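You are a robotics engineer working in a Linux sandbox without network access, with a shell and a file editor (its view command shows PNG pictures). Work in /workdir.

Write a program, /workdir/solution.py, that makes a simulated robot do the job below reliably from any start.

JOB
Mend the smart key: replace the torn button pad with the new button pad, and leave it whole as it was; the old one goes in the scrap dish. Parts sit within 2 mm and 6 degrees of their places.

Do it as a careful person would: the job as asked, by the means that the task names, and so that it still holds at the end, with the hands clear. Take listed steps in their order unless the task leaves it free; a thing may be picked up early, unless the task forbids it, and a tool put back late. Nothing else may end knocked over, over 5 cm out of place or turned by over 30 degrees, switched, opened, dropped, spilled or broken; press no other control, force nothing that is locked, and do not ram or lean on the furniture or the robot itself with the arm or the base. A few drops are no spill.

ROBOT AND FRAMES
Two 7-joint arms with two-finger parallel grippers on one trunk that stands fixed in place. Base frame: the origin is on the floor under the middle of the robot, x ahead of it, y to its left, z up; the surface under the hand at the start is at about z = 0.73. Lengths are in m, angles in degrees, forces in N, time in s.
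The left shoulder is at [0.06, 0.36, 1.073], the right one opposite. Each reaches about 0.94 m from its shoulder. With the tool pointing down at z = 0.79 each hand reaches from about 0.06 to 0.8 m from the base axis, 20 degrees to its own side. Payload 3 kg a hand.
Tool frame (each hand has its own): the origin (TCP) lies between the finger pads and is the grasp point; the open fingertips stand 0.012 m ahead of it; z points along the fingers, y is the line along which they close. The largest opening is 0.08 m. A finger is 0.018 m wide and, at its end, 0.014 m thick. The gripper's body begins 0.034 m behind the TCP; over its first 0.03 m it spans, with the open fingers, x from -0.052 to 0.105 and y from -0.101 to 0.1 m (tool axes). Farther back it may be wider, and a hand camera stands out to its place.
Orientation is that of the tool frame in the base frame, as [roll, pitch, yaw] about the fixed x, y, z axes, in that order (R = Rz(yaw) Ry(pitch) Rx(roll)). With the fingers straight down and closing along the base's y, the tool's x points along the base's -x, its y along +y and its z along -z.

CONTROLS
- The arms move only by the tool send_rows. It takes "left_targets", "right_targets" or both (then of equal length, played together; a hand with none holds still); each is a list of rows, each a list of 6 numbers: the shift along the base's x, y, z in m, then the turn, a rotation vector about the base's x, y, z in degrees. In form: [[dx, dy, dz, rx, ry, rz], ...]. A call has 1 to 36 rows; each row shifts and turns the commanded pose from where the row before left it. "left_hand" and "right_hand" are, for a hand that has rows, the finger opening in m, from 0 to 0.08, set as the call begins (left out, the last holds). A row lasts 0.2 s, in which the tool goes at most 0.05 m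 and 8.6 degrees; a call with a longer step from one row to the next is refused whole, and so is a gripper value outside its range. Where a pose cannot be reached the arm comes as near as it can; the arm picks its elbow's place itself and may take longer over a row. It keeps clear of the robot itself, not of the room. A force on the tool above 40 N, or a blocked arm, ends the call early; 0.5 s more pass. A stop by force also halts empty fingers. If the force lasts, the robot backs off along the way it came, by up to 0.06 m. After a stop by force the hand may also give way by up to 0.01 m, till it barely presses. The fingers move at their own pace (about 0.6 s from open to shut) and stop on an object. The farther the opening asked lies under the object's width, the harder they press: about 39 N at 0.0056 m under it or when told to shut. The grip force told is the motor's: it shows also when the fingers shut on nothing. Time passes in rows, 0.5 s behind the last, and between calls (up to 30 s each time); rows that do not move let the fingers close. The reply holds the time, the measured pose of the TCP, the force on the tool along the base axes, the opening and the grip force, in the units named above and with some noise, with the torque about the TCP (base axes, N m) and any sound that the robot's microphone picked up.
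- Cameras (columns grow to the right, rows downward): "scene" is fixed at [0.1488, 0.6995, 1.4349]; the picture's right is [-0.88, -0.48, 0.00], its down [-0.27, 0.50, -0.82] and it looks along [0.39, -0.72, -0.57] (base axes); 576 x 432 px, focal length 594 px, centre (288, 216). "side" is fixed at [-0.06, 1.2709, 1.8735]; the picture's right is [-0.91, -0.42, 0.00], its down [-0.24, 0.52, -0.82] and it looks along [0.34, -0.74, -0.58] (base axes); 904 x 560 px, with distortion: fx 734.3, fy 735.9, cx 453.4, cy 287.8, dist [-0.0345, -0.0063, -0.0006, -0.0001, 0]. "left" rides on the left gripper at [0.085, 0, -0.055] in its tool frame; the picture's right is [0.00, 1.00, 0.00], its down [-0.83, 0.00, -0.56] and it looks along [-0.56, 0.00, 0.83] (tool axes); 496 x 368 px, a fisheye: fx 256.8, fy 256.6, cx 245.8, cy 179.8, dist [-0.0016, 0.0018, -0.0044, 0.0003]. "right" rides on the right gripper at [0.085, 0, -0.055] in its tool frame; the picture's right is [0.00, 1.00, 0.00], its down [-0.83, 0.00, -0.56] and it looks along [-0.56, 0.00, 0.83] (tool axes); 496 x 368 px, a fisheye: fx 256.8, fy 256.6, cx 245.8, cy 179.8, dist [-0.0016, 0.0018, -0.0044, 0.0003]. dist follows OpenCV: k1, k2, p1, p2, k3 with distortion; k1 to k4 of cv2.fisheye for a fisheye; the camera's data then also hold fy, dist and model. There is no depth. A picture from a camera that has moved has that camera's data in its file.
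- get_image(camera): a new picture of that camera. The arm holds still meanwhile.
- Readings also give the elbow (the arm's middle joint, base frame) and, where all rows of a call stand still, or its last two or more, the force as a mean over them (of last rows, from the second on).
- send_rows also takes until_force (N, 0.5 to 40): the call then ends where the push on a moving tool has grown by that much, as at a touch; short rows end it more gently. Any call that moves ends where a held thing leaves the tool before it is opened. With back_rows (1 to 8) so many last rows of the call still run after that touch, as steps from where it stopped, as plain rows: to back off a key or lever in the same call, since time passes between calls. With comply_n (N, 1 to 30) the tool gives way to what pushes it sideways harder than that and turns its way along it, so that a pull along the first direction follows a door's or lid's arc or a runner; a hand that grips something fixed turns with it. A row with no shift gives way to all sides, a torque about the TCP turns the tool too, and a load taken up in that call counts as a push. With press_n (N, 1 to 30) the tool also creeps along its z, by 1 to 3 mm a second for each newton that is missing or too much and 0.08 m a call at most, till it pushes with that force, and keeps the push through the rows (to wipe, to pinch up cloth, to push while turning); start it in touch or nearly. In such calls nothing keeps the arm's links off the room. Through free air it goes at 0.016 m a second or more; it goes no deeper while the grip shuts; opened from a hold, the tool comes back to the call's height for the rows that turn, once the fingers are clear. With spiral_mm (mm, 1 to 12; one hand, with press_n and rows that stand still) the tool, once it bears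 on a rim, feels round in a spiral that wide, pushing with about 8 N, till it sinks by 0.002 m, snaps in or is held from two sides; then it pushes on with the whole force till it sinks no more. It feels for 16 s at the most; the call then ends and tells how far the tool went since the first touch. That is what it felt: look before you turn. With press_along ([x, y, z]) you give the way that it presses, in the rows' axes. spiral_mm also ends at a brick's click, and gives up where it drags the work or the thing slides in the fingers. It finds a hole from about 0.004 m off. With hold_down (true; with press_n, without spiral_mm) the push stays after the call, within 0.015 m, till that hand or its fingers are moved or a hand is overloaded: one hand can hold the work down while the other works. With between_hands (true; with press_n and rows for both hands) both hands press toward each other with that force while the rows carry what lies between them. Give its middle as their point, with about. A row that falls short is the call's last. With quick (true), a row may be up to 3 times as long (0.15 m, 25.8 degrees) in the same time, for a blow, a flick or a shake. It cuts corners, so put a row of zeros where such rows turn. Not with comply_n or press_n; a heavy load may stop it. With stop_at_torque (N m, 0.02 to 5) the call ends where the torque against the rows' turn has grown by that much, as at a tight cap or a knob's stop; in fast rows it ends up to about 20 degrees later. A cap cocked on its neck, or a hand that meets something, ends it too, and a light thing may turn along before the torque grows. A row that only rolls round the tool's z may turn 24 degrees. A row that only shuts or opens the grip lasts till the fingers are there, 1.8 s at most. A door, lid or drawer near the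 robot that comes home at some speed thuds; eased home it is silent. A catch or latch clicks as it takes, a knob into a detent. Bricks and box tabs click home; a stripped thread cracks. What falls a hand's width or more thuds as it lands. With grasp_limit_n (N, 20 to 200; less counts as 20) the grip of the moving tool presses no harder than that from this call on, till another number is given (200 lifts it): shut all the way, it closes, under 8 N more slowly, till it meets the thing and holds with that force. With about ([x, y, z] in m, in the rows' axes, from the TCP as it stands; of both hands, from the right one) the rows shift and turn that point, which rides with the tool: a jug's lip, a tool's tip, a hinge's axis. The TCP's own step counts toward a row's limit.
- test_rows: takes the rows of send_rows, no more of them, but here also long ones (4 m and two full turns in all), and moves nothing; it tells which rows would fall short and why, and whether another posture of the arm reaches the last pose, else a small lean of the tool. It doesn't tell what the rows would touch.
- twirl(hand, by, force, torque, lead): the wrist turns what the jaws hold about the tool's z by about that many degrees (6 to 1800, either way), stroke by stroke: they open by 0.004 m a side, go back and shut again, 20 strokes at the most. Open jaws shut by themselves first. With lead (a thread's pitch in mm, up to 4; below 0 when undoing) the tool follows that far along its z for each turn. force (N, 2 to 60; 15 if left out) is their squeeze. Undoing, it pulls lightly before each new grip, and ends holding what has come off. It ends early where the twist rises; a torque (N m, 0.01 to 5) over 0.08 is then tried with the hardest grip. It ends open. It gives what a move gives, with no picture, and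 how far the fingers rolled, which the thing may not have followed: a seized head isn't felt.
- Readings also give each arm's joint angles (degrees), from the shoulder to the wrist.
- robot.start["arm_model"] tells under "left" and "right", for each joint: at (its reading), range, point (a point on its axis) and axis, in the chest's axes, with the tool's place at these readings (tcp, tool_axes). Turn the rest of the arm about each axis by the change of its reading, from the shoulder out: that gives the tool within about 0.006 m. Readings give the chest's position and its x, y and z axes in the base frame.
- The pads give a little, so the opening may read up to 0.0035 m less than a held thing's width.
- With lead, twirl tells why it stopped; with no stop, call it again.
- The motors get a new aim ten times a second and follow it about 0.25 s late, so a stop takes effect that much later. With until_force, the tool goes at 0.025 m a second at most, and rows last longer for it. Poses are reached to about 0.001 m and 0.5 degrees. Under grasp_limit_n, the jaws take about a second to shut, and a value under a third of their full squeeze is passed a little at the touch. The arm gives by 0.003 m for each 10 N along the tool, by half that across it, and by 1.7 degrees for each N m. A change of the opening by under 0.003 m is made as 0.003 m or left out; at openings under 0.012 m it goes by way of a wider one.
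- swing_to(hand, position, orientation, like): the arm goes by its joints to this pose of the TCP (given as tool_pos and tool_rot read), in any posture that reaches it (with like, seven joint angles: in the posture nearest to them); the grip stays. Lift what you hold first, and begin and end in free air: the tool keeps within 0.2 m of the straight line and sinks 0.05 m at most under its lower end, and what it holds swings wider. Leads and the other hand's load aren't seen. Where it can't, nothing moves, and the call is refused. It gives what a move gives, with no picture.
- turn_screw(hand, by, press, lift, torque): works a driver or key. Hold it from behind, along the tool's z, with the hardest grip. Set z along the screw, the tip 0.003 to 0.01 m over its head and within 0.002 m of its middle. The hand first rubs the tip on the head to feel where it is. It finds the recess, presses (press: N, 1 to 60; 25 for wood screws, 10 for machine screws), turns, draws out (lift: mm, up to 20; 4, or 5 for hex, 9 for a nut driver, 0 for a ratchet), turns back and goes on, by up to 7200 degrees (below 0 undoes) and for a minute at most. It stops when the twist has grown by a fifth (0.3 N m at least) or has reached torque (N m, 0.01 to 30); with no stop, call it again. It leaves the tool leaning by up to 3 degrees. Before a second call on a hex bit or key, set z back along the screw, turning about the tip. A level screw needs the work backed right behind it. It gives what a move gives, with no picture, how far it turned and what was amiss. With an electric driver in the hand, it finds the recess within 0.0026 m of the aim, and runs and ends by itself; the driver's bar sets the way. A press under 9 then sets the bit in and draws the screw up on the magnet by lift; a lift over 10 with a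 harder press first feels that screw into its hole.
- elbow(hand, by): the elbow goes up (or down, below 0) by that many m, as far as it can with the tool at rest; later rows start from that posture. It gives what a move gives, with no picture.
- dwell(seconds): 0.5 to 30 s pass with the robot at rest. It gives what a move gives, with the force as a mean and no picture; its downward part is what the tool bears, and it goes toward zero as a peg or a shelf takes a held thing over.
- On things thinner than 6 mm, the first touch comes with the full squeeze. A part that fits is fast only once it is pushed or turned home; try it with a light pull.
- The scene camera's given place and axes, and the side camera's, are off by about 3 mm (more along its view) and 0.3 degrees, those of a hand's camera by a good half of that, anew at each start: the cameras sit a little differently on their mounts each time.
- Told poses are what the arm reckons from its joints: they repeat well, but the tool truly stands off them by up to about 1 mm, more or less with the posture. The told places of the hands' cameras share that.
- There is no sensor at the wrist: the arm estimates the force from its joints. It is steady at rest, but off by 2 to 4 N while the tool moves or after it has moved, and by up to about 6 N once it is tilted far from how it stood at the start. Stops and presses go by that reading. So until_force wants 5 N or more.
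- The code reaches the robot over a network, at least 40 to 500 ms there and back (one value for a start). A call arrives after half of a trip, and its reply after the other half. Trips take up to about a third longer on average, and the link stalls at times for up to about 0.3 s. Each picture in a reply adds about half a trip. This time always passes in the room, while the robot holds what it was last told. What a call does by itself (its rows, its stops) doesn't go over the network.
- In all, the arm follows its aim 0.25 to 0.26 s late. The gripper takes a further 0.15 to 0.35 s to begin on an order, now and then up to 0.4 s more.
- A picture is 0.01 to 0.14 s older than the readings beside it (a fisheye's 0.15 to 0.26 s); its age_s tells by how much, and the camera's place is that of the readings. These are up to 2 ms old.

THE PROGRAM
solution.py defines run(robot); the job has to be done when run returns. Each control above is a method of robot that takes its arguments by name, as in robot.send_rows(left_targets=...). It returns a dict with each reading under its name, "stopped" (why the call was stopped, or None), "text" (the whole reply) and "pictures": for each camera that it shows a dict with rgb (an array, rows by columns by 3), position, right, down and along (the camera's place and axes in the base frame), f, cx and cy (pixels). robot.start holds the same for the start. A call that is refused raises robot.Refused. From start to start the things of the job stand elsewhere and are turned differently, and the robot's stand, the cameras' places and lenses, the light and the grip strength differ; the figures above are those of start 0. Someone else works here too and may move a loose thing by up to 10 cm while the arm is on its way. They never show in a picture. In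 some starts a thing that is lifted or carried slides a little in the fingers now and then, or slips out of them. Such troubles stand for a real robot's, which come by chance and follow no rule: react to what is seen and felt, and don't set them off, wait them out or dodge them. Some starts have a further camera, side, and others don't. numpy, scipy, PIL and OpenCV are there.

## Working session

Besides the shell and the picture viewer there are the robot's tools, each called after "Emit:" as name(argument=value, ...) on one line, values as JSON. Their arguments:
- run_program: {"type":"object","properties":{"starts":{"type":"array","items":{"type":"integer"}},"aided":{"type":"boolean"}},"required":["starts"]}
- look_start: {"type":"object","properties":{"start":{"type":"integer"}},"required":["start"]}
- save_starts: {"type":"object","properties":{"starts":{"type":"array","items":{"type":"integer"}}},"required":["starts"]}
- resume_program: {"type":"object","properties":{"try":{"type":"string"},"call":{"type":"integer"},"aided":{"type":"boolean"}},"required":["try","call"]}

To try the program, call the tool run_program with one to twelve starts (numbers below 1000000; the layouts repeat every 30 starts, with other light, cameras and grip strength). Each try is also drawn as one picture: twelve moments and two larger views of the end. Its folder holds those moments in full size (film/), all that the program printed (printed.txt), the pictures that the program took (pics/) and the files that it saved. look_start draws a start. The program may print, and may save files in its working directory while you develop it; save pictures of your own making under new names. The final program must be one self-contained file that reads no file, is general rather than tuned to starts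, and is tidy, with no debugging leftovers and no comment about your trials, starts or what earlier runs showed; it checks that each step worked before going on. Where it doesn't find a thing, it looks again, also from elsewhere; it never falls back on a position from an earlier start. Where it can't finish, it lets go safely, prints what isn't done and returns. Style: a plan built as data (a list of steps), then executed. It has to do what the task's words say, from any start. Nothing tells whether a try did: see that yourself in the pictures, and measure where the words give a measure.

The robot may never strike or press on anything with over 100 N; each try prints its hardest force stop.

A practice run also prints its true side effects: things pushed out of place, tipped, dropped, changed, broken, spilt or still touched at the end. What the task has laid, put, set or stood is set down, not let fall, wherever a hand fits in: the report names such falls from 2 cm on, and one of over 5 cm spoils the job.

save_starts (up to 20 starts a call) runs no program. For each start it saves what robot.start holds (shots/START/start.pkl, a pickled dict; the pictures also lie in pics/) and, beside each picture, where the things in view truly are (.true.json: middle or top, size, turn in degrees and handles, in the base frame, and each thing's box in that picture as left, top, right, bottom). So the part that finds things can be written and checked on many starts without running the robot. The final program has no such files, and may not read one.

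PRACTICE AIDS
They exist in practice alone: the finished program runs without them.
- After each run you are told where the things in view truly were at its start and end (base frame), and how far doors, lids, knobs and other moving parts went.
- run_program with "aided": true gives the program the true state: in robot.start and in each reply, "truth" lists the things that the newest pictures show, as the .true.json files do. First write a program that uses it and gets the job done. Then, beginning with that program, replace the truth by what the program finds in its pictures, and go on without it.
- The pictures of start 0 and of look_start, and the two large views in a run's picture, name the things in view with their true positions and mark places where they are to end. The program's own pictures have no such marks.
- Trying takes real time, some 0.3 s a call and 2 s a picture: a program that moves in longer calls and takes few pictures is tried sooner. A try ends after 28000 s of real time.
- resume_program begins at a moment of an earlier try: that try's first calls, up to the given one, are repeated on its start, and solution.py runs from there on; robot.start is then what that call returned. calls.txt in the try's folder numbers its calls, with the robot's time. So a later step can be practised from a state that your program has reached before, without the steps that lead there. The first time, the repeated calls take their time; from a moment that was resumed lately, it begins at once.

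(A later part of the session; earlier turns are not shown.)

```bash
cd /workdir && cat build.sh && wc -l src/*.py && cat src/a_vision.py
```

```text
#!/bin/bash
# build.sh dev|final
cd /workdir
if [ "$1" = final ]; then cat src/a_vision.py src/b_motion.py | grep -v '#DEV$' > solution.py; else cat src/a_vision.py src/b_motion.py src/c_dev.py > solution.py; fi
python3 -m py_compile solution.py && wc -l solution.py
  298 src/a_vision.py
  510 src/b_motion.py
   47 src/c_dev.py
  855 total
"""Mend the smart key: swap its torn button pad for the new one and close it again.

Lengths are in mm and angles in degrees. A pose is a 4 x 4 matrix in the base frame. The frame of
a part has its origin in the middle of its top face, x along it toward the key's loop and z up.
"""
from dataclasses import dataclass, replace

import cv2
import numpy as np
from numpy.linalg import inv, norm
from scipy.ndimage import gaussian_filter1d
from scipy.spatial.transform import Rotation


# ------------------------------------------------------------------------------------------ poses

def shift(x=0.0, y=0.0, z=0.0):
    pose = np.eye(4)
    pose[:3, 3] = x, y, z
    return pose


def turn(x=0.0, y=0.0, z=0.0):
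    pose = np.eye(4)
    pose[:3, :3] = Rotation.from_rotvec([x, y, z], degrees=True).as_matrix()
    return pose


def offset(six):
    return shift(*six[:3]) @ turn(*six[3:])


def as_six(pose):
    return np.r_[pose[:3, 3], Rotation.from_matrix(pose[:3, :3]).as_rotvec(degrees=True)]


def apply(pose, points):
    return points @ pose[:3, :3].T + pose[:3, 3]


def heading(pose):
    return np.degrees(np.arctan2(pose[1, 0], pose[0, 0]))


def tilt(pose):
    return np.degrees(np.arccos(np.clip(pose[2, 2], -1, 1)))


def wrap(angle, period=360):
    return (angle + period / 2) % period - period / 2


def level(pose, z=None):
    """The pose laid flat, at height z if one is given."""
    return shift(pose[0, 3], pose[1, 3], pose[2, 3] if z is None else z) @ turn(z=heading(pose))


def unit(vectors):
    return vectors / (norm(vectors, axis=-1, keepdims=True) + 1e-9)


DOWN = turn(y=180)  # the tool over a part: fingers across it, camera behind it
MOUNT = shift(85, 0, -55) @ turn(y=-34.27) @ turn(z=90)  # a hand's camera in its tool frame


# ----------------------------------------------------------------------------------------- shapes

LIGHTER, DARKER, LESS_BLUE, LESS_RED, ANY = (1, 1, 1), (-1, -1, -1), (1, 0, -1), (-1, 1, 0), (0, 0, 0)


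def outline(length, width, radius, outward, x=0.0, z=0.0, near=np.nan, far=0.0, pitch=2.5):
    """Edge samples of a rounded rectangle: rows of x, y, far z, near z, direction, colour step.

    `near` and `far` tell how far above z the edge shows on the side that faces the camera and on
    the other; NaN is an edge that cannot be trusted. `outward` is how the colour changes there.
    """
    a, b = length / 2 - radius, width / 2 - radius

    def spread(size):
        count = int(round(size / pitch))
        return (np.arange(count) + 0.5) / max(count, 1)

    quarter = [(a * t, b + radius, 0, 1) for t in spread(a)]
    quarter += [(a + radius, b * t, 1, 0) for t in spread(b)]
    quarter += [(a + radius * np.cos(t), b + radius * np.sin(t), np.cos(t), np.sin(t))
                for t in spread(radius * np.pi / 2) * np.pi / 2]
    return np.array([(x + i * px, j * py, z + far, z + near, j * ny, -i * nx, 0, *outward)
                     for px, py, nx, ny in quarter for i in (1, -1) for j in (1, -1)])


def finger_edges(gap):
    """Edge samples of the two dark finger pads, in the tool frame."""
    rows = []
    for side in (1, -1):
        for start, end in np.array(FINGER_PAD) + (0, gap / 2, 0):
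            start, end = (start, end) if side > 0 else (end * (1, -1, 1), start * (1, -1, 1))
            for x, y, z in np.linspace(start, end, int(norm(end - start))):
                rows.append((x, y, z, z, *unit(end - start), *LIGHTER))
    return np.array(rows)


@dataclass(frozen=True, eq=False)
class Shape:
    name: str
    edges: np.ndarray
    size: tuple  # length, width, height
    tint: tuple  # bounds of log(red / green) and of log(blue / green) on the top face
    period: int = 180  # the turn after which it looks the same


FINGER_PAD = (((9.1, 2, 9.2), (9.1, 8, 9.2)), ((9.1, 9.15, 7.7), (9.1, 9.25, -4.1)),
              ((7.1, 7.85, -6.1), (-7.1, 7.85, -6.1)), ((-9.1, 7, -5.35), (-9.1, 2, -5.35)))
NEUTRAL = (-0.2, 0.3, -0.3, 0.2)
DOTS = np.vstack([outline(4.7, 4.7, 2.35, LIGHTER, x=x, near=0, pitch=1.3) for x in (-17, 0, 17)])
HOLES = np.vstack([outline(11, 18, 2.7, DARKER, x=x, z=-7.5, near=0, far=-1.9) for x in (-17, 0, 17)])
RIM = np.array([row for row in outline(84, 41.7, 12.1, LIGHTER) if abs(row[0]) > 17])
LOOP = np.vstack([[row for row in outline(40, 26, 4, ANY, x=35, z=-9) if row[0] > 45],
                  outline(5, 13, 2, ANY, x=49, z=-9, near=0, pitch=1.5)])

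KEY = Shape("key", outline(84, 41.9, 12.4, LIGHTER), (84, 42, 19), NEUTRAL)
COVER = Shape("cover", outline(84, 41.9, 12.4, ANY, near=-8.6), (84, 42, 16), NEUTRAL)
SHELL = Shape("shell", RIM, (84, 42, 10), (-9, 9, -9, 9))
EMPTY_SHELL = replace(SHELL, name="empty shell", edges=np.vstack([RIM, HOLES]))
BOARD = Shape("board", np.vstack([outline(77, 35.2, 8.7, DARKER, near=-2.1),
                                  outline(19, 19, 0.5, LIGHTER, x=19, near=0)]),
              (77, 35, 4), NEUTRAL, 360)
OLD_PAD = Shape("torn pad", np.vstack([outline(56, 28.1, 4.3, ANY), DOTS]),
                (56, 28, 6.5), (0.0, 0.35, -0.9, -0.28))
NEW_PAD = Shape("new pad", np.vstack([outline(56, 28.1, 4.3, LESS_BLUE, near=-3.9), DOTS]),
                (56, 28, 6.5), (-1.2, -0.18, 0.22, 1.2))
SQUEEZED_PAD = replace(NEW_PAD, edges=np.vstack([outline(56, 27.3, 4.3, LESS_BLUE, near=-3.9), DOTS]))
DISH = Shape("scrap dish", np.vstack([outline(99.5, 69.5, 8, LESS_RED, pitch=4),
                                      outline(92, 62, 6, LESS_RED, far=np.nan, near=-20, pitch=4)]),
             (100, 70, 20), (0.5, 3, -2, 0.1))


# ----------------------------------------------------------------------------------------- seeing

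class View:
    """A picture of a hand's camera, with the state of that hand."""

    def __init__(self, picture, tool, gap, mount):
        self.rgb = picture["rgb"].astype(np.float32)
        self.focal = np.array([picture["f"], picture.get("fy", picture["f"])])
        self.centre = np.array([picture["cx"], picture["cy"]])
        self.lens = np.r_[np.asarray(picture["dist"])[::-1], 1]
        self.tool, self.gap = tool, gap
        self.camera = tool @ mount
        self.eye = self.camera[:3, 3]

    def pixels(self, points):
        local = (points - self.eye) @ self.camera[:3, :3]
        angle = np.arctan2(norm(local[..., :2], axis=-1), local[..., 2])
        radius = angle * np.polyval(self.lens, np.minimum(angle, 1.3) ** 2)
        return self.centre + self.focal * unit(local[..., :2]) * radius[..., None]

    def sample(self, pixels):
        return cv2.remap(self.rgb, pixels.astype(np.float32), None, cv2.INTER_LINEAR,
                         borderMode=cv2.BORDER_REPLICATE)

    def shows(self, points):
        """Which points are in the picture and not behind the hand."""
        pixels = self.pixels(points)
        shown = np.all((pixels > 4) & (pixels < np.array(self.rgb.shape[1::-1]) - 5), axis=-1)
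        shown &= norm(pixels - self.centre, axis=-1) < 255
        eye = apply(inv(self.tool), self.eye)
        rays = apply(inv(self.tool), points) - eye
        for x in (10, 0, -10):
            share = (x - eye[0]) / np.minimum(rays[..., 0], -1e-6)
            side = np.abs(eye[1] + share * rays[..., 1]) - self.gap / 2
            depth = eye[2] + share * rays[..., 2]
            flare = np.maximum(-3 - depth, 0)
            finger = (side > -1.5) & (side < 17 + 1.3 * flare) & (depth < 14)
            shown &= ~((share < 1) & (finger | (depth < -24 - 0.4 * x)))
        return shown

    def flatten(self, plane, half, step):
        """The picture as it falls on the xy-plane of a pose, and which of it can be seen."""
        xs, ys = (step * np.arange(-int(h / step), int(h / step) + 1) for h in half)
        points = apply(plane, np.stack(np.broadcast_arrays(xs, ys[:, None], 0.0), axis=-1))
        return self.sample(self.pixels(points)), self.shows(points)

    def find_edges(self, edges, pose, reach, on_hand=False):
        """Look for each edge sample within `reach` pixels of where the pose puts it."""
        eye = apply(inv(pose), self.eye)
        near = (eye[1] - edges[:, 1]) * edges[:, 4] > (eye[0] - edges[:, 0]) * edges[:, 5]
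        points = np.c_[edges[:, :2], np.where(near, edges[:, 3], edges[:, 2])]
        usable = np.isfinite(points[:, 2])
        if not on_hand:
            usable &= self.shows(apply(pose, np.nan_to_num(points)))
        points, edges = points[usable], edges[usable]
        if not len(points):
            return points, np.zeros((0, 2)), np.zeros((0, 2)), np.zeros(0)
        at = self.pixels(apply(pose, points))
        along = unit(self.pixels(apply(pose, points + 0.1 * edges[:, 4:7])) - at)
        across = along[:, ::-1] * (1, -1)
        steps = np.arange(-reach - 2, reach + 2.1, 0.25)
        line = at[:, None] + steps[:, None] * across[:, None]
        profile = sum(self.sample(line + k * along[:, None]) for k in (-1, 0, 1)) / 3
        slope = 4 * gaussian_filter1d(profile, 2.5, axis=1, order=1)
        strength = norm(slope, axis=2) * (np.einsum("nsc,nc->ns", slope, edges[:, 7:]) >= 0)
        left, mid, right = strength[:, :-2], strength[:, 1:-1], strength[:, 2:]
        peaks = (mid > left) & (mid >= right) & (np.abs(steps[1:-1]) <= reach)
        merit = peaks * mid / (1 + (steps[1:-1] / reach) ** 2)
        best = np.arange(len(points)), merit.argmax(axis=1)
        fine = (left - right)[best] / np.minimum(2 * (left - 2 * mid + right)[best], -1e-6)
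        found = at + across * (steps[1:-1][best[1]] + 0.25 * np.clip(fine, -1, 1))[:, None]
        contrast = (peaks * mid)[best] / (profile.mean(axis=(1, 2)) + 30)
        return points, found, across, contrast ** 2 / (contrast ** 2 + 0.04 ** 2)


def chroma(rgb):
    logs = np.log(rgb + 4)
    return logs[..., 0] - logs[..., 1], logs[..., 2] - logs[..., 1]


def tinted(rgb, tint):
    red, blue = chroma(rgb)
    return (tint[0] < red) & (red < tint[1]) & (tint[2] < blue) & (blue < tint[3])


def candidates(view, shape, plane, half, swing=180, count=3):
    """The likeliest poses of a shape in a plane, within `half` of its origin, best first."""
    step = max(0.7, norm(view.eye - plane[:3, 3]) / view.focal[0])
    border = int(np.hypot(*shape.size[:2]) / 2 / step) + 2
    flat, shown = view.flatten(plane, np.add(half, border * step), step)
    flat = cv2.GaussianBlur(flat, (0, 0), 0.8)
    gx, gy = (cv2.Sobel(np.log(flat + 30), -1, i, 1 - i, scale=1 / 8) for i in (1, 0))
    field = np.dstack([np.sum(gx * gx - gy * gy, axis=2), np.sum(2 * gx * gy, axis=2)])
    field *= (shown / (np.sum(gx * gx + gy * gy, axis=2) + 0.03 ** 2))[..., None]
    colour = np.where(shown, tinted(flat, shape.tint), 0.5).astype(np.float32)
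    edges = shape.edges[np.abs(shape.edges[:, 2]) < 5]
    swing = min(swing, shape.period / 2)
    yaws = np.linspace(-swing, swing, 1 + 2 * int(swing * border / 130 + 0.99))
    scores = []
    for yaw in yaws:
        spin = turn(z=yaw)[:2, :2]
        cells = np.round(edges[:, :2] @ spin.T / step).astype(int) + border
        tx, ty = spin @ edges[:, 4:6].T
        stamp = np.zeros((2 * border + 1, 2 * border + 1, 2), np.float32)
        np.add.at(stamp, (cells[:, 1], cells[:, 0]), np.c_[ty * ty - tx * tx, -2 * tx * ty] / len(edges))
        face = cv2.fillConvexPoly(np.zeros(stamp.shape[:2], np.float32), cv2.convexHull(cells), 1)
        share = cv2.matchTemplate(colour, face / face.sum(), cv2.TM_CCORR)
        scores.append(cv2.matchTemplate(field, stamp, cv2.TM_CCORR) * np.clip(3 * share - 1.2, 0, 1))
    scores, poses = np.array(scores), []
    while len(poses) < count and scores.max() > 0.15:
        k, row, col = np.unravel_index(scores.argmax(), scores.shape)
        x, y = step * (col - scores.shape[2] // 2), step * (row - scores.shape[1] // 2)
        poses.append(plane @ shift(x, y) @ turn(z=yaws[k]))
        scores[np.abs(wrap(yaws - yaws[k], shape.period)) < 20,
               max(row - 4, 0):row + 5, max(col - 4, 0):col + 5] = 0
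    return poses


@dataclass
class Fit:
    pose: np.ndarray
    support: float  # the share of the edges in sight that the picture bears out


def fit(view, edges, start, spread, prior=None, on_hand=False):
    """Fit a pose to the edges in a view, beginning at `start`.

    `spread` is how far the six numbers of the pose may be expected to lie from `prior`.
    """
    prior = start if prior is None else prior
    x, stiffness = as_six(inv(prior) @ start), np.power(spread, -2.0)

    def misses(x):
        return np.sum((view.pixels(apply(prior @ offset(x), points)) - found) * across, axis=1)

    for reach in (5, 4, 3, 2, 1.5, 1.5):
        points, found, across, trust = view.find_edges(edges, prior @ offset(x), reach, on_hand)
        miss, move = misses(x), np.zeros(6)
        slopes = np.transpose([(misses(x + d) - miss) / 0.01 for d in 0.01 * np.eye(6)])
        for _ in range(6):
            weighted = slopes.T * trust / (1 + ((miss + slopes @ move) / (0.35 * reach)) ** 2)
            move = np.linalg.solve(weighted @ slopes + np.diag(stiffness), -weighted @ miss - stiffness * x)
        x = x + move
    agreed = np.sum(trust * (np.abs(misses(x)) < 0.8))
    return Fit(prior @ offset(x), agreed / max(len(trust), 0.5 * np.isfinite(edges[:, 2]).sum()))


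def true_mount(picture, gap):
    """Where the camera really sits on the hand, from where it sees the fingers."""
    view, origin = View(picture, np.eye(4), gap, MOUNT), shift(*MOUNT[:3, 3])
    edges = finger_edges(gap)
    edges[:, :4] -= MOUNT[[0, 1, 2, 2], 3]
    fits = [fit(view, edges, shift(x, y) @ origin, (2, 2, 2, 0.17, 0.17, 0.17), origin, on_hand=True)
            for x in (-6, -3, 0, 3, 6) for y in (-2, 0, 2)]
    best = max(fits, key=lambda found: found.support)
    return Fit(origin @ inv(best.pose) @ MOUNT, best.support)


def detect(view, shape, plane, half, spread, swing=180):
    """The best fit of a shape near a plane; its support is zero if nothing is like it."""
    fits = [fit(view, shape.edges, pose, spread) for pose in candidates(view, shape, plane, half, swing)]
    return max(fits, key=lambda found: found.support, default=Fit(plane, 0.0))
```

```bash
cd /workdir && cat src/b_motion.py
```

```text
# ----------------------------------------------------------------------------------------- moving

TIP = 12.5  # from the tool's origin to the fingertips
REACH = 775  # how far from its shoulder an upright hand works
STILL = np.zeros(6)


class Trouble(Exception):
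    """Something did not go as it should."""


class Arm:
    def __init__(self, robot, side, readings):
        self.robot, self.side, self.readings = robot, side, readings
        self.sign = 1 if side == "left" else -1
        self.shoulder = np.array([60.0, 360 * self.sign])
        self.mount = MOUNT
        self.heard = ""

    @property
    def pose(self):
        pose = shift(*1000 * np.asarray(self.readings[self.side + "_tool_pos"]))
        pose[:3, :3] = Rotation.from_euler("xyz", self.readings[self.side + "_tool_rot"], degrees=True).as_matrix()
        return pose

    @property
    def gap(self):
        return 1000 * self.readings[self.side + "_finger_gap"]

    @property
    def force(self):
        return np.asarray(self.readings[self.side + "_ft_force"])

    def send(self, rows, opening=None, **options):
        """Play rows of mm and degrees; returns why they were stopped, if they were."""
        options[self.side + "_targets"] = (np.array(rows) * (0.001, 0.001, 0.001, 1, 1, 1)).tolist()
        if opening is not None:
            options[self.side + "_hand"] = opening / 1000
        reply = self.robot.send_rows(**options)
        self.readings.update(reply)
        self.heard += str(reply.get("heard") or "")
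        return reply["stopped"]

    def rows_to(self, goal, pace):
        way = goal[:3, 3] - self.pose[:3, 3]
        spin = as_six(goal @ inv(self.pose))[3:]
        count = min(35, 1 + int(max(norm(way) / pace, norm(spin) / 7)))
        return [np.r_[way, spin] / count] * count

    def move(self, goal, pace=35, opening=None):
        stopped = self.send(self.rows_to(goal, pace) + [STILL], opening)
        if stopped:
            raise Trouble(stopped)

    def settle(self, goal, within=0.3, pace=12):
        """Move to a pose and correct what is left over."""
        self.move(goal, pace)
        for _ in range(4):
            miss = goal[:3, 3] - self.pose[:3, 3]
            if norm(miss * (1, 1, 0.5)) < within and norm(as_six(goal @ inv(self.pose))[3:]) < 0.45:
                return
            self.move(shift(*-0.25 * miss) @ goal)
        if norm(goal[:3, 3] - self.pose[:3, 3]) > 2:
            raise Trouble(f"the {self.side} hand does not get where it should")

    def rise(self, height, pace=12):
        if height > self.pose[2, 3] + 1:
            self.move(shift(z=height - self.pose[2, 3]) @ self.pose, pace)

    def travel(self, goal, over, pace=35, opening=None):
        """Go up to the height `over`, across, and down to the goal."""
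        self.rise(max(over, goal[2, 3]), pace)
        above = shift(z=max(self.pose[2, 3] - goal[2, 3], 0)) @ goal
        start, end = (wrap(heading(pose @ DOWN) + 90 * self.sign) for pose in (self.pose, goal))
        if abs(end - start) > 160:
            self.move(shift(*self.pose[:3, 3]) @ turn(z=-90 * self.sign) @ DOWN)
        self.move(above, pace, opening)
        if above[2, 3] > goal[2, 3] + 2:
            self.move(goal, pace)

    def feel(self, goal, force=6, pace=1.0):
        """Creep toward a pose; tells whether the hand met something on the way."""
        stopped = self.send(self.rows_to(goal, pace), until_force=force)
        if stopped and "force" not in stopped:
            raise Trouble(stopped)
        return bool(stopped)

    def grip(self, opening, squeeze=200):
        self.send([STILL] * (5 if opening else 8), opening, grasp_limit_n=squeeze)

    def reachable(self, pose):
        """The pose, drawn toward the shoulder if it lies too far out."""
        out = pose[:2, 3] - self.shoulder
        return shift(*-unit(out) * max(norm(out) - REACH, 0)) @ pose

    def picture(self):
        return self.robot.get_image(camera=self.side)["pictures"][self.side]

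    def look(self):
        return View(self.picture(), self.pose, self.gap, self.mount)

    def calibrate(self):
        """Find the camera's true place on the hand, moving on while the fingers are hard to see."""
        for _ in range(4):
            found = true_mount(self.picture(), self.gap)
            log("mount", self.side, found.pose[:3, 3] - MOUNT[:3, 3], found.support)  #DEV
            if found.support > 0.8:
                self.mount = found.pose
                return
            self.move(shift(-40, 0, 10) @ self.pose, opening=70)
        raise Trouble(f"the {self.side} camera does not show the fingers")


# ---------------------------------------------------------------------------------------- the job

@dataclass(frozen=True, eq=False)
class Part:
    shape: Shape
    in_hand: Shape
    seat: float  # its top over the shell's rim when it is home
    entry: float  # how far over home it stands when it has missed its seat
    bite: tuple  # how far below its top the fingertips go: at least, and where there is room
    opening: float
    squeeze: float = 200


PARTS = {
    "cover": Part(COVER, COVER, 8.8, 7.0, (8, 13), 52),
    "board": Part(BOARD, BOARD, 0.5, 3.5, (3.1, 6), 40),
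    "torn pad": Part(OLD_PAD, OLD_PAD, -3.6, 2.6, (2, 3.3), 35, 20),
    "new pad": Part(NEW_PAD, SQUEEZED_PAD, -3.6, 2.6, (2, 3.3), 35, 20),
}
TABLE = 730
KEY_TOP = 41  # over the table
LOOKOUTS = ((400, -40), (490, 40), (400, 150), (400, -200), (560, -100), (300, 0))
NUDGES = ((0, 0), (0, 0), (0.9, 0), (-0.9, 0), (0, 0.9), (0, -0.9), (1.8, 0), (-1.8, 0),
          (1, 1), (-1, -1), (1, -1), (-1, 1))
LYING = (5, 5, 3, 2, 2, 5)
SEEN = 0.6  # the support from which a fit counts


class Job:
    def __init__(self, robot):
        readings = dict(robot.start)
        self.work, self.aide = (Arm(robot, side, readings) for side in ("right", "left"))
        self.places = {}  # where each thing was last seen
        self.spots = {}  # where parts are laid aside
        self.shell = None
        self.overview = None
        self.held = None  # the part in the working hand
        self.hold = None  # its pose in the tool frame

    # looking

    @property
    def clear(self):
        """The height at which the empty hand passes over the key."""
        return self.places["key"][2, 3] + TIP + 12

    def stand_by(self, arm):
        arm.travel(shift(400, 520 * arm.sign, 1020) @ turn(z=-45 * arm.sign) @ DOWN, 0, opening=80)

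    def look_out(self, x, y):
        self.work.travel(shift(x, y, 1020) @ DOWN, 0, opening=80)
        return self.work.look()

    def look_over(self, pose, ahead=50, height=35, opening=None):
        goal = level(pose) @ shift(ahead, 0, height) @ DOWN
        goal[2, 3] = max(goal[2, 3], self.clear - 8)
        self.work.travel(self.work.reachable(goal), self.clear, opening=opening)
        return self.work.look()

    def locate(self, shape, opening=None, ahead=50):
        """Measure a thing from close by; if it is gone from its place, search round it."""
        guess = level(self.places[shape.name])
        wider = [lambda: self.look_over(guess, 0, 150), *(lambda xy=xy: self.look_out(*xy) for xy in LOOKOUTS)]
        target = guess
        for look in wider:
            for _ in range(2):
                view = self.look_over(target, ahead, opening=opening)
                found = detect(view, shape, level(target), (12, 12), LYING, swing=15)
                log("close", shape.name, found)  #DEV
                if found.support < SEEN:
                    found = self.spot(view, shape, target, (110, 110))
                    if found.support < SEEN:
                        break
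                elif norm(found.pose[:2, 3] - target[:2, 3]) < 8:
                    self.places[shape.name] = found.pose
                    return found.pose
                target = found.pose
            found = self.spot(look(), shape, guess, (170, 170))
            if found.support >= SEEN:
                target = found.pose
        raise Trouble(f"the {shape.name} is nowhere to be seen")

    def spot(self, view, shape, guess, half):
        found = detect(view, shape, level(guess), half, LYING)
        log("wide", shape.name, found)  #DEV
        return found

    def find_key(self):
        """Look down on the table till two pictures agree on a key."""
        for arm in (self.work, self.aide):
            arm.calibrate()
        self.stand_by(self.aide)
        views = []
        for x, y in LOOKOUTS:
            view = self.look_out(x, y)
            for other in views:
                for pose in candidates(other, KEY, shift(500, 0, TABLE + KEY_TOP), (220, 250), count=6):
                    first = fit(other, KEY.edges, pose, (5, 5, 0.5, 0.3, 0.3, 5))
                    second = detect(view, KEY, level(first.pose), (5, 5), (2, 2, 0.5, 0.3, 0.3, 3), swing=0)
                    log("key", first, second)  #DEV
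                    apart = norm(first.pose[:2, 3] - second.pose[:2, 3])
                    if min(first.support, second.support) > 0.5 and apart < 6:
                        self.places["key"], self.overview = level(second.pose), [*views, view]
                        return
            views.append(view)
        raise Trouble("the key is nowhere to be seen")

    def find_loop(self):
        """See which end of the key has the loop; the hand on that side will hold it."""
        key = self.places["key"]
        key = key @ turn(z=180 * (key[1, 0] < 0))
        for ahead in (40, 10, 55):
            view = self.look_over(key @ turn(z=-90), ahead, 50)
            found = detect(view, KEY, key, (15, 15), LYING, swing=10)
            ends = [level(found.pose) @ turn(z=z) for z in (0, 180)]
            supports = [fit(view, LOOP, end, np.full(6, 0.3)).support for end in ends]
            log("loop", found, supports)  #DEV
            if found.support > 0.5 and abs(supports[0] - supports[1]) > 0.15:
                break
        else:
            raise Trouble("the key's loop cannot be made out")
        self.places["key"] = ends[np.argmax(supports)]
        if self.places["key"][1, 0] * self.aide.sign < 0:
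            self.stand_by(self.work)
            self.work, self.aide = self.aide, self.work

    def find_things(self):
        """Find the new pad, the dish, and room on the mat for the cover and the board."""
        key = self.places["key"]
        table = key @ shift(z=-KEY_TOP)
        for view in (*self.overview, *LOOKOUTS):
            view = view if isinstance(view, View) else self.look_out(*view)
            for shape in (NEW_PAD, DISH):
                if shape.name not in self.places:
                    found = self.spot(view, shape, table @ shift(z=20), (200, 280))
                    if found.support >= SEEN:
                        self.places[shape.name] = found.pose
            self.spots = self.spots or self.room_on_mat(view, table @ shift(z=2))
            if self.spots and {NEW_PAD.name, DISH.name} <= set(self.places):
                return
        raise Trouble("the new pad, the scrap dish or the mat is nowhere to be seen")

    def room_on_mat(self, view, mat):
        step, half = 2, 150
        flat, shown = view.flatten(mat, (step * half, step * half), step)
        red, blue = chroma(cv2.GaussianBlur(flat, (0, 0), 1.5))
        bluer = blue - red - np.median((blue - red)[half - 40:half + 40, half - 40:half + 40])
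        free = cv2.medianBlur(np.uint8(shown & (bluer > 0.12) & (bluer < 0.6)), 5)
        room = cv2.erode(free, np.ones((186 // step, 112 // step), np.uint8), borderValue=0)
        cells = step * (np.argwhere(room)[:, ::-1] - half)
        if not len(cells):
            return {}
        points = apply(mat, np.c_[cells, np.zeros(len(cells))])
        best = cells[np.argmin(norm(cells, axis=1) + norm(points[:, :2] - self.work.shoulder, axis=1))]
        spots = sorted((mat @ shift(best[0], best[1] + y) for y in (-43, 43)),
                       key=lambda spot: norm(spot[:2, 3] - mat[:2, 3]))
        log("spots", *spots)  #DEV
        return dict(zip(("board", "cover"), spots))

    def inspect(self, name=None):
        """Look into the shell; returns the pose of the named part relative to its seat, if it is there."""
        shape = SHELL if name else EMPTY_SHELL
        for ahead in (50, 40, 55):
            view = self.look_over(self.shell, ahead)
            found = detect(view, shape, self.shell, (6, 6), (2, 2, 1, 0.5, 0.5, 2), swing=4)
            log("inspect", shape.name, found)  #DEV
            if found.support >= SEEN:
                break
        else:
            raise Trouble(f"the {shape.name} cannot be made out")
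        self.shell = level(found.pose)
        if name:
            home = self.shell @ shift(z=PARTS[name].seat)
            found = detect(view, PARTS[name].shape, home, (10, 10), LYING, swing=10)
            log("inside", name, found, inv(home) @ found.pose)  #DEV
            if found.support >= SEEN:
                self.places[name] = found.pose
                return inv(home) @ found.pose
        return None

    def check_hold(self):
        """See how the part lies in the fingers now."""
        shape, view = PARTS[self.held].in_hand, self.work.look()
        expected = view.tool @ self.hold
        firm = detect(view, shape, expected, (8, 2), (2, 0.5, 0.2, 0.3, 0.4, 1), swing=0)
        loose = max((detect(view, shape, expected @ turn(y=y), (12, 2), (4, 1, 3, 1, 6, 1.5), swing=0)
                     for y in (0, -12, 12)), key=lambda found: found.support)
        slid = as_six(inv(expected) @ loose.pose)
        log("hold", self.held, "firm", as_six(inv(expected) @ firm.pose), firm.support, "loose", slid, loose.support)  #DEV
        sank = abs(slid[2]) > 1.2 or abs(slid[4]) > 1.8
        found = loose if sank and loose.support > firm.support else firm
        if found.support > 0.5:
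            self.hold = inv(view.tool) @ found.pose

    # handling

    def close_on(self, name, pose):
        part, arm = PARTS[name], self.work
        arm.grip(0, part.squeeze)
        self.held, self.hold = name, inv(arm.pose) @ pose
        self.hold[1, 3] = 0
        self.check_grip()

    def check_grip(self):
        width = PARTS[self.held].shape.size[1]
        if not width - 4.5 < self.work.gap < width + 1.5:
            raise Trouble(f"the {self.held} is not in the fingers")

    def pick(self, name, pose=None):
        part, arm = PARTS[name], self.work
        if self.held == name:
            return
        pose = self.locate(part.shape, part.opening) if pose is None else pose
        on_top = level(pose) @ shift(z=TIP) @ DOWN
        arm.travel(shift(z=10) @ on_top, self.clear, opening=part.opening)
        arm.settle(shift(z=2) @ on_top, within=0.5)
        arm.feel(shift(z=-part.bite[1]) @ on_top)
        log("bite", name, on_top[2, 3] - arm.pose[2, 3], arm.pose[:2, 3] - on_top[:2, 3])  #DEV
        if on_top[2, 3] - arm.pose[2, 3] < part.bite[0]:
            raise Trouble(f"the fingers do not get down beside the {name}")
        self.close_on(name, pose)

    def carry(self, goal):
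        """Take the held part to a pose, just high enough to pass over the key."""
        part, arm = PARTS[self.held], self.work
        hanging = max(TIP, arm.pose[2, 3] - (arm.pose @ self.hold)[2, 3] + part.shape.size[2])
        over = self.shell[2, 3] + hanging + (12 if self.held == "cover" else 7)
        arm.rise(over, pace=5)
        self.check_grip()
        arm.travel(goal @ inv(self.hold), over, pace=15)
        self.check_grip()
        self.places[self.held] = goal

    def release(self):
        part = PARTS[self.held]
        self.places[self.held] = self.work.pose @ self.hold
        self.work.grip(part.opening)
        self.held = None
        self.work.rise(self.clear)

    def set_down(self, goal):
        """Lower the held part until it rests near the goal, and let go."""
        self.carry(shift(z=12) @ goal)
        if not self.work.feel(shift(z=-4) @ goal @ inv(self.hold)):
            raise Trouble(f"there is nothing under the {self.held}")
        self.release()

    # steps

    def pull_cover(self):
        """One hand pinches the loop while the other pulls the cover off."""
        work, aide = self.work, self.aide
        key = level(self.locate(KEY))
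        self.shell = key @ shift(z=-PARTS["cover"].seat)
        grasp = key @ shift(z=1) @ turn(y=-25) @ DOWN
        pinch = key @ shift(58.5, 0, -7.5) @ turn(y=35) @ turn(z=180) @ DOWN
        approach = shift(z=20) @ pinch @ shift(z=-50)
        work.travel(shift(z=35) @ grasp, self.clear, opening=PARTS["cover"].opening)
        work.settle(grasp, within=0.5)
        aide.travel(shift(z=60) @ key @ shift(40) @ inv(key) @ approach, 0, opening=36)
        aide.move(approach)
        aide.settle(pinch @ shift(z=-12), within=0.6)
        aide.feel(pinch, force=8, pace=2)
        aide.settle(pinch, within=0.5)
        aide.grip(0)
        if not 22 < aide.gap < 28:
            raise Trouble("the loop is not in the fingers")
        aide.move(shift(z=-1.5) @ aide.pose)
        self.close_on("cover", key)
        work.heard, start = "", work.pose[2, 3]
        for _ in range(12):
            work.send([(0, 0, 1, 0, 0, 0)] * 2 + [STILL])
            log("pull", work.pose[2, 3] - start, work.force, aide.force, work.heard)  #DEV
            if work.heard:
                break
        else:
            raise Trouble("the cover does not come off")
        work.move(shift(z=20) @ grasp, pace=4)
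        self.check_grip()
        aide.move(pinch)
        aide.grip(36)
        aide.move(approach, pace=15)
        aide.move(shift(z=60) @ key @ shift(40) @ inv(key) @ approach)
        self.stand_by(aide)

    def lay_aside(self, name):
        part = PARTS[name]
        if self.held != name:
            self.inspect(name)
            self.pick(name, self.places[name])
        lean = max(tilt(self.work.pose @ DOWN) - 12, 0)
        self.set_down(self.spots[name] @ shift(z=part.shape.size[2] + lean / 4) @ turn(y=lean))
        self.locate(part.shape)

    def scrap(self, name):
        self.places[DISH.name] = self.places[DISH.name]
        dish = self.find_dish()
        self.inspect(name)
        self.pick(name, self.places[name])
        facing = level(dish) @ turn(z=wrap(heading(dish), 90) - heading(dish))
        self.carry(shift(z=18) @ facing)
        found = detect(self.work.look(), DISH, dish, (10, 10), (5, 5, 1, 0.5, 0.5, 5), swing=10)
        log("dish", found)  #DEV
        self.set_down(shift(z=-9.5) @ facing)
        found = detect(self.work.look(), OLD_PAD, shift(z=-9.5) @ facing, (20, 20), LYING)
        log("scrapped", found)  #DEV

    def find_dish(self):
        dish = self.places[DISH.name]
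        facing = level(dish) @ turn(z=wrap(heading(dish), 90) - heading(dish))
        view = self.look_over(facing, 0, 70)
        found = detect(view, DISH, level(dish), (110, 110), (5, 5, 2, 0.5, 0.5, 5))
        log("dish", found)  #DEV
        if found.support < SEEN:
            raise Trouble("the dish is gone")
        self.places[DISH.name] = found.pose
        return found.pose

    def insert(self, name):
        part, arm = PARTS[name], self.work
        self.pick(name)
        home = self.shell @ shift(z=part.seat)
        self.carry(shift(z=part.entry + 6) @ home)
        self.check_hold()
        arm.heard = ""
        for x, y in NUDGES:
            goal = home @ shift(x, y) @ inv(self.hold)
            arm.settle(shift(z=part.entry + 1.2) @ goal, pace=3)
            before = arm.pose  #DEV
            arm.feel(shift(z=-2) @ goal)
            self.check_grip()
            proud = (arm.pose @ self.hold)[2, 3] - home[2, 3]
            log("insert", name, (x, y), (inv(home) @ before @ self.hold)[:2, 3], as_six(inv(home) @ arm.pose @ self.hold))  #DEV
            if proud < (2.5 if name == "cover" else 1.2):
                return
            arm.move(shift(z=2) @ arm.pose)
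        raise Trouble(f"the {name} does not go into its seat")

    def seat(self, name):
        if name == "new pad":
            self.inspect()
        self.insert(name)
        self.release()
        off = self.inspect(name)
        if off is None or norm(off[:2, 3]) > 1.7 or off[2, 3] > 1.2 or tilt(off) > 2.5:
            raise Trouble(f"the {name} is not in its seat")

    def close_key(self):
        arm = self.work
        self.insert("cover")
        rest, idle = arm.pose, arm.force[2]
        while not arm.heard and arm.force[2] - idle < 28:
            if arm.send([(0, 0, -1, 0, 0, 0)] * 2 + [STILL] * 2):
                break
            log("press", arm.pose[2, 3] - rest[2, 3], arm.force, arm.heard)  #DEV
        arm.send([(0, 0, -1, 0, 0, 0)] * 2 + [STILL] * 2)
        log("press", (arm.pose @ self.hold)[2, 3] - self.shell[2, 3], arm.force, arm.heard)  #DEV
        for _ in range(10):
            if arm.force[2] - idle < 4:
                break
            arm.send([(0, 0, 1, 0, 0, 0)] * 2 + [STILL])
        self.release()
        self.locate(KEY)

    def withdraw(self):
        self.work.rise(950, 35)


PLAN = [
    ("find the key", Job.find_key),
    ("find the key's loop", Job.find_loop),
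    ("find the new pad, the dish and room on the mat", Job.find_things),
    ("pull the cover off", Job.pull_cover),
    ("lay the cover on the mat", Job.lay_aside, "cover"),
    ("lay the board with its cell on the mat", Job.lay_aside, "board"),
    ("put the torn pad in the scrap dish", Job.scrap, "torn pad"),
    ("seat the new pad", Job.seat, "new pad"),
    ("seat the board with its cell", Job.seat, "board"),
    ("snap the cover on", Job.close_key),
    ("take the hands away", Job.withdraw),
]


def run(robot):
    robot = spy(robot)  #DEV
    job = Job(robot)
    for title, step, *arguments in PLAN:
        log("==", title)  #DEV
        try:
            step(job, *arguments)
        except Trouble as trouble:
            print("not done:", title, trouble)
            post_mortem(job)  #DEV
            return
    print("done")
```

```bash
cd /workdir && cat src/c_dev.py && ls runs && cat runs/016_start1/log.txt
```

```text
import pickle, time
np.set_printoptions(precision=2, suppress=True, linewidth=200)
LOG = open("log.txt", "w")
def fmt(a):
    if isinstance(a, Fit): return fmt(a.pose) + "@%.2f" % a.support
    if isinstance(a, np.ndarray) and a.shape == (4, 4):
        return str(np.r_[a[:3, 3], heading(a), as_six(inv(level(a)) @ a)[3:5]].round(1).tolist())
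    if isinstance(a, np.ndarray): return str(a.round(2).tolist())
    if isinstance(a, (float, np.floating)): return "%.2f" % a
    if isinstance(a, list): return "[" + " ".join(map(fmt, a)) + "]"
    return str(a)
def log(*a):
    LOG.write(" ".join(map(fmt, a)) + "\n"); LOG.flush()
class spy:
    def __init__(s, robot):
        s.robot, s.n, s.seen = robot, 0, {}
        s.start = robot.start
        s.Refused = robot.Refused
        s.last = {k: v for k, v in robot.start.items() if k not in ("pictures", "arm_model")}
    def __getattr__(s, name):
        def call(**k):
            r = getattr(s.robot, name)(**k); s.n += 1
            s.last.update({a: b for a, b in r.items() if a != "pictures"})
            if name == "get_image":
                c = k["camera"]; p = dict(r["pictures"][c])
                pickle.dump({"pic": p, "read": s.last, "side": c}, open("p%03d.pkl" % s.n, "wb"))
                out = []
                for t in r.get("truth", []):
                    n = t["name"].replace("smart key ", "").replace("button ", "")
                    if any(w in n for w in ("cover", "shell", "pad", "board", "carrier", "cell", "dish")) and "centre" in t:
                        v = [round(1000 * x) for x in t["centre"]] + [round(t.get("yaw", 0)), t.get("tilt", 0)]
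                        if n not in s.seen or np.abs(np.subtract(v, s.seen[n])).max() > 1: out.append("%s%s" % (n, v)); s.seen[n] = v
                log("   #%d pic %s t%.0f" % (s.n, c, s.last["time"]), *out)
            elif name == "send_rows":
                h = "left" if "left_targets" in k else "right"; L = s.last
                st = (r["stopped"] or "")
                st = "TOUCH" if "force on the tool changed" in st else st
                log("      #%d %s n%d" % (s.n, h[0], len(k[h + "_targets"])), 1000 * np.array(L[h + "_tool_pos"]), "F", L[h + "_ft_force"], "g %.1f/%.0f" % (1000 * L[h + "_finger_gap"], L[h + "_grip_force"]), st, r.get("heard", ""))
            else:
                log("      #%d" % s.n, name, r["text"][:300].replace("\n", " | "))
            return r
        return call
def post_mortem(job):
    job.work.look()
    job.work.robot.get_image(camera="scene")
003_start0
004_start0
005_start0
006_start0
007_start0
008_start0
009_start0
010_start0
011_start0
012_start0
013_start0
014_start0
016_start1
== find the key
   #1 pic right t0 new pad[380, 6, 747, -115, 0] cover[465, -10, 763, -90, 0] scrap dish[552, -33, 740, -82, 0] work board[938, -372, 736, 89, 0] shell[465, -3, 757, -90, 0]
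mount right [-0.23, -0.91, 1.47] 0.99
   #2 pic left t0
mount left [-0.99, 0.3, -3.75] 0.57
      #3 l n3 [578.8, 288.4, 1057.7] F [-1.00 1.60 0.70] g 69.9/0  
   #4 pic left t2
mount left [-0.08, 1.03, -4.46] 0.63
      #5 l n3 [539.0, 288.0, 1066.9] F [1.40 -0.90 -0.70] g 69.9/0  
   #6 pic left t3
mount left [0.58, 1.44, -4.96] 0.99
      #7 l n9 [399.6, 519.9, 1067.3] F [0.20 -0.10 -0.40] g 80.0/0  
      #8 l n3 [400.0, 520.5, 1020.1] F [0.30 2.10 -1.10] g 80.0/0  
      #9 r n2 [605.8, -349.1, 1020.3] F [0.70 -0.30 -0.20] g 80.0/0  
      #10 r n12 [399.9, -39.9, 1020.1] F [0.40 -0.90 0.20] g 80.0/0  
   #11 pic right t11 pad rest[380, 6, 738, -115, 0]
      #12 r n5 [489.8, 39.5, 1019.5] F [-0.10 -1.50 0.20] g 80.0/0  
   #13 pic right t13
key [463.7, -10.5, 770.9, -90.4, -0.0, -0.0]@0.71 [464.1, -10.5, 770.9, -90.0, 0.0, -0.0]@0.99
== find the key's loop
      #14 r n3 [504.7, -9.9, 1019.7] F [-0.70 0.30 0.60] g 80.0/0  
      #15 r n7 [504.0, -10.5, 820.9] F [0.00 -0.80 0.40] g 80.0/0  
   #16 pic right t17
loop [465.2, -9.8, 770.6, 89.8, -0.5, 0.2]@0.80 [0.36 0.08]
== find the new pad, the dish and room on the mat
wide new pad [380.1, 6.2, 748.4, 64.9, 0.1, -0.0]@0.97
wide scrap dish [552.9, -34.1, 745.6, 98.2, -0.9, -1.0]@0.77
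spots [414.9, 146.4, 731.6, 89.8, 0.0, 0.0] [328.9, 146.7, 731.6, 89.8, 0.0, 0.0]
== pull the cover off
      #17 r n14 [464.8, 40.1, 820.9] F [-0.10 -1.10 0.20] g 80.0/0  
      #18 r n2 [465.1, 39.6, 805.2] F [0.40 0.40 1.10] g 80.0/0  
   #19 pic right t23
close key [464.9, -9.8, 770.7, 89.9, -0.4, 0.0]@0.92
      #20 r n2 [465.5, 40.1, 807.5] F [0.10 -0.50 0.70] g 80.0/0  
      #21 r n5 [464.9, -9.7, 807.3] F [-0.30 -0.50 -1.60] g 51.9/0  
      #22 r n4 [464.6, -10.2, 771.7] F [0.00 0.00 1.10] g 51.9/0  
      #23 l n13 [465.5, 117.1, 1020.1] F [-1.90 0.20 -1.10] g 36.5/0  
      #24 l n5 [466.2, 117.1, 883.5] F [-1.60 0.60 1.80] g 36.5/0  
      #25 l n4 [464.3, 77.6, 824.9] F [-0.60 1.10 -0.10] g 36.5/0  
      #26 l n6 [465.0, 55.6, 772.7] F [-2.70 -1.00 0.10] g 36.5/0  
      #27 l n6 [465.1, 48.4, 763.3] F [-1.20 0.00 -0.60] g 36.5/0  
      #28 l n2 [465.1, 48.3, 763.4] F [-1.20 0.00 -0.60] g 36.5/0  
      #29 l n8 [465.1, 48.3, 763.4] F [-1.10 0.10 -0.60] g 24.9/37  
      #30 l n2 [465.2, 48.3, 763.4] F [-2.30 0.50 4.70] g 24.9/37  
      #31 r n8 [464.2, -10.2, 772.0] F [0.00 -1.40 -1.00] g 41.5/37  pop
      #32 r n3 [464.5, -10.1, 774.0] F [0.10 -1.20 -1.20] g 41.5/38  
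pull 2.00 [0.1, -1.2, -1.2] [-2.3, 0.0, 5.2] 
      #33 r n3 [464.4, -10.3, 775.5] F [-0.30 -0.90 -1.50] g 41.5/37  
pull 3.50 [-0.3, -0.9, -1.5] [-2.2, -0.2, 5.1] 
      #34 r n3 [464.4, -10.1, 777.8] F [-0.50 -1.20 -1.60] g 41.5/37  
pull 5.80 [-0.5, -1.2, -1.6] [-2.3, -0.1, 5.1] 
      #35 r n3 [464.0, -10.1, 779.8] F [0.30 -0.70 -1.60] g 41.5/37  
pull 7.80 [0.3, -0.7, -1.6] [-2.2, -0.1, 5.1] 
      #36 r n3 [463.9, -9.8, 781.3] F [0.30 -0.50 -1.50] g 41.5/37  
pull 9.30 [0.3, -0.5, -1.5] [-2.2, -0.1, 5.0] 
      #37 r n3 [464.5, -9.9, 783.9] F [-0.30 -0.60 -1.30] g 41.5/37  
pull 11.90 [-0.3, -0.6, -1.3] [-2.1, -0.1, 4.9] 
      #38 r n3 [464.4, -10.0, 785.9] F [-0.30 -1.00 -1.30] g 41.5/37  
pull 13.90 [-0.3, -1.0, -1.3] [-2.1, -0.1, 5.0] 
      #39 r n3 [464.0, -9.8, 788.0] F [-0.10 -0.60 -1.00] g 41.5/37  
pull 16.00 [-0.1, -0.6, -1.0] [-2.2, -0.2, 5.0] 
      #40 r n3 [463.9, -9.8, 789.5] F [0.10 -0.50 -1.10] g 41.5/37  
pull 17.50 [0.1, -0.5, -1.1] [-2.1, -0.2, 5.0] 
      #41 r n3 [464.6, -9.6, 791.6] F [-0.10 -0.50 -1.10] g 41.5/37  
pull 19.60 [-0.1, -0.5, -1.1] [-2.1, -0.2, 5.0] 
      #42 r n3 [464.3, -9.6, 793.8] F [0.10 0.00 -0.80] g 41.5/37  
pull 21.80 [0.1, 0.0, -0.8] [-2.0, -0.2, 5.1] 
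      #43 r n3 [464.4, -9.6, 795.6] F [1.20 -0.30 -0.80] g 41.5/36  
pull 23.60 [1.2, -0.3, -0.8] [-2.0, -0.2, 5.0] 
   #44 pic right t59 circuit board[465, -10, 761, -91, 0] cell carrier[465, -10, 763, -91, 0] large coin cell[464, -24, 765, -91, 0] cover[464, -9, 787, -91, 0]
   #45 pic scene t59
```

```bash
cd /workdir && sed -n 25,36p runs/016_start1/calls.txt | cut -c1-300; cat runs/016_start1/printed.txt | head -30; ls runs/016_start1; grep -l pop runs/*/printed.txt; grep -n -B6 -A3 pop runs/009_start0/printed.txt | cut -c1-260 | head -40
```

```text
25 33.6 s send_rows
26 35.4 s send_rows
27 37.2 s send_rows
28 38.2 s send_rows
29 40.9 s send_rows
30 41.9 s send_rows
31 44.5 s send_rows
32 45.8 s send_rows
33 47.0 s send_rows
34 48.2 s send_rows
35 49.4 s send_rows
36 50.7 s send_rows
not done: pull the cover off the cover does not come off
calls.txt
film
film.png
log.txt
p001.pkl
p002.pkl
p004.pkl
p006.pkl
p011.pkl
p013.pkl
p016.pkl
p019.pkl
p044.pkl
p045.pkl
pics
printed.txt
solution.py
runs/007_start0/printed.txt
runs/008_start0/printed.txt
runs/009_start0/printed.txt
19-t 28.8 left [0.4645, 0.0767, 0.824] [179.9, 35.0, 90.0] F [0.6, 0.5, -2.5] T [-0.14, -0.17, 0.15] gap 0.0358 0.0 stop None [] []
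20-t 30.3 left [0.4652, 0.0474, 0.7627] [179.9, 35.1, 89.9] F [0.8, -0.2, -4.9] T [-0.27, -0.25, 0.17] gap 0.0358 0.1 stop None [] []
21-t 31.2 left [0.4653, 0.0477, 0.7637] [179.9, 35.0, 90.0] F [0.5, -0.3, -3.4] T [-0.18, -0.29, 0.13] gap 0.0358 0.2 stop None [] []
22-t 33.5 left [0.4646, 0.0483, 0.7637] [-179.8, 34.6, 90.1] F [0.3, 0.5, -3.2] T [-0.17, -0.18, 0.13] gap 0.0247 38.8 stop None [] []
23-t 35.0 left [0.4647, 0.0482, 0.7637] [-179.8, 34.7, 90.1] F [-0.9, 0.7, 1.9] T [-0.14, -0.17, 0.11] gap 0.0247 39.0 stop None [] []
24-t 37.2 right [0.4653, -0.0108, 0.7721] [179.9, 24.7, -90.4] F [0.7, -0.9, 1.3] T [0.02, -0.01, -0.03] gap 0.0415 39.7 stop None [] []
25:t 40.4 right [0.4649, -0.0104, 0.7916] [179.8, 24.7, -90.4] F [0.0, -0.6, 0.5] T [0.08, -0.17, 0.05] gap 0.0415 38.4 stop None [('heard', 'pop')] []
26-     new button pad [0.331, -0.014, 0.747] [0.056, 0.028, 0.006] -62.0 0 [0.744, 0.75]
27-     cell carrier [0.465, -0.01, 0.763] [0.077, 0.035, 0.005] -90.0 0 [0.76, 0.765]
28-     large coin cell [0.465, -0.024, 0.765] [0.024, 0.024, 0.005] -90.0 0 [0.763, 0.768]
```

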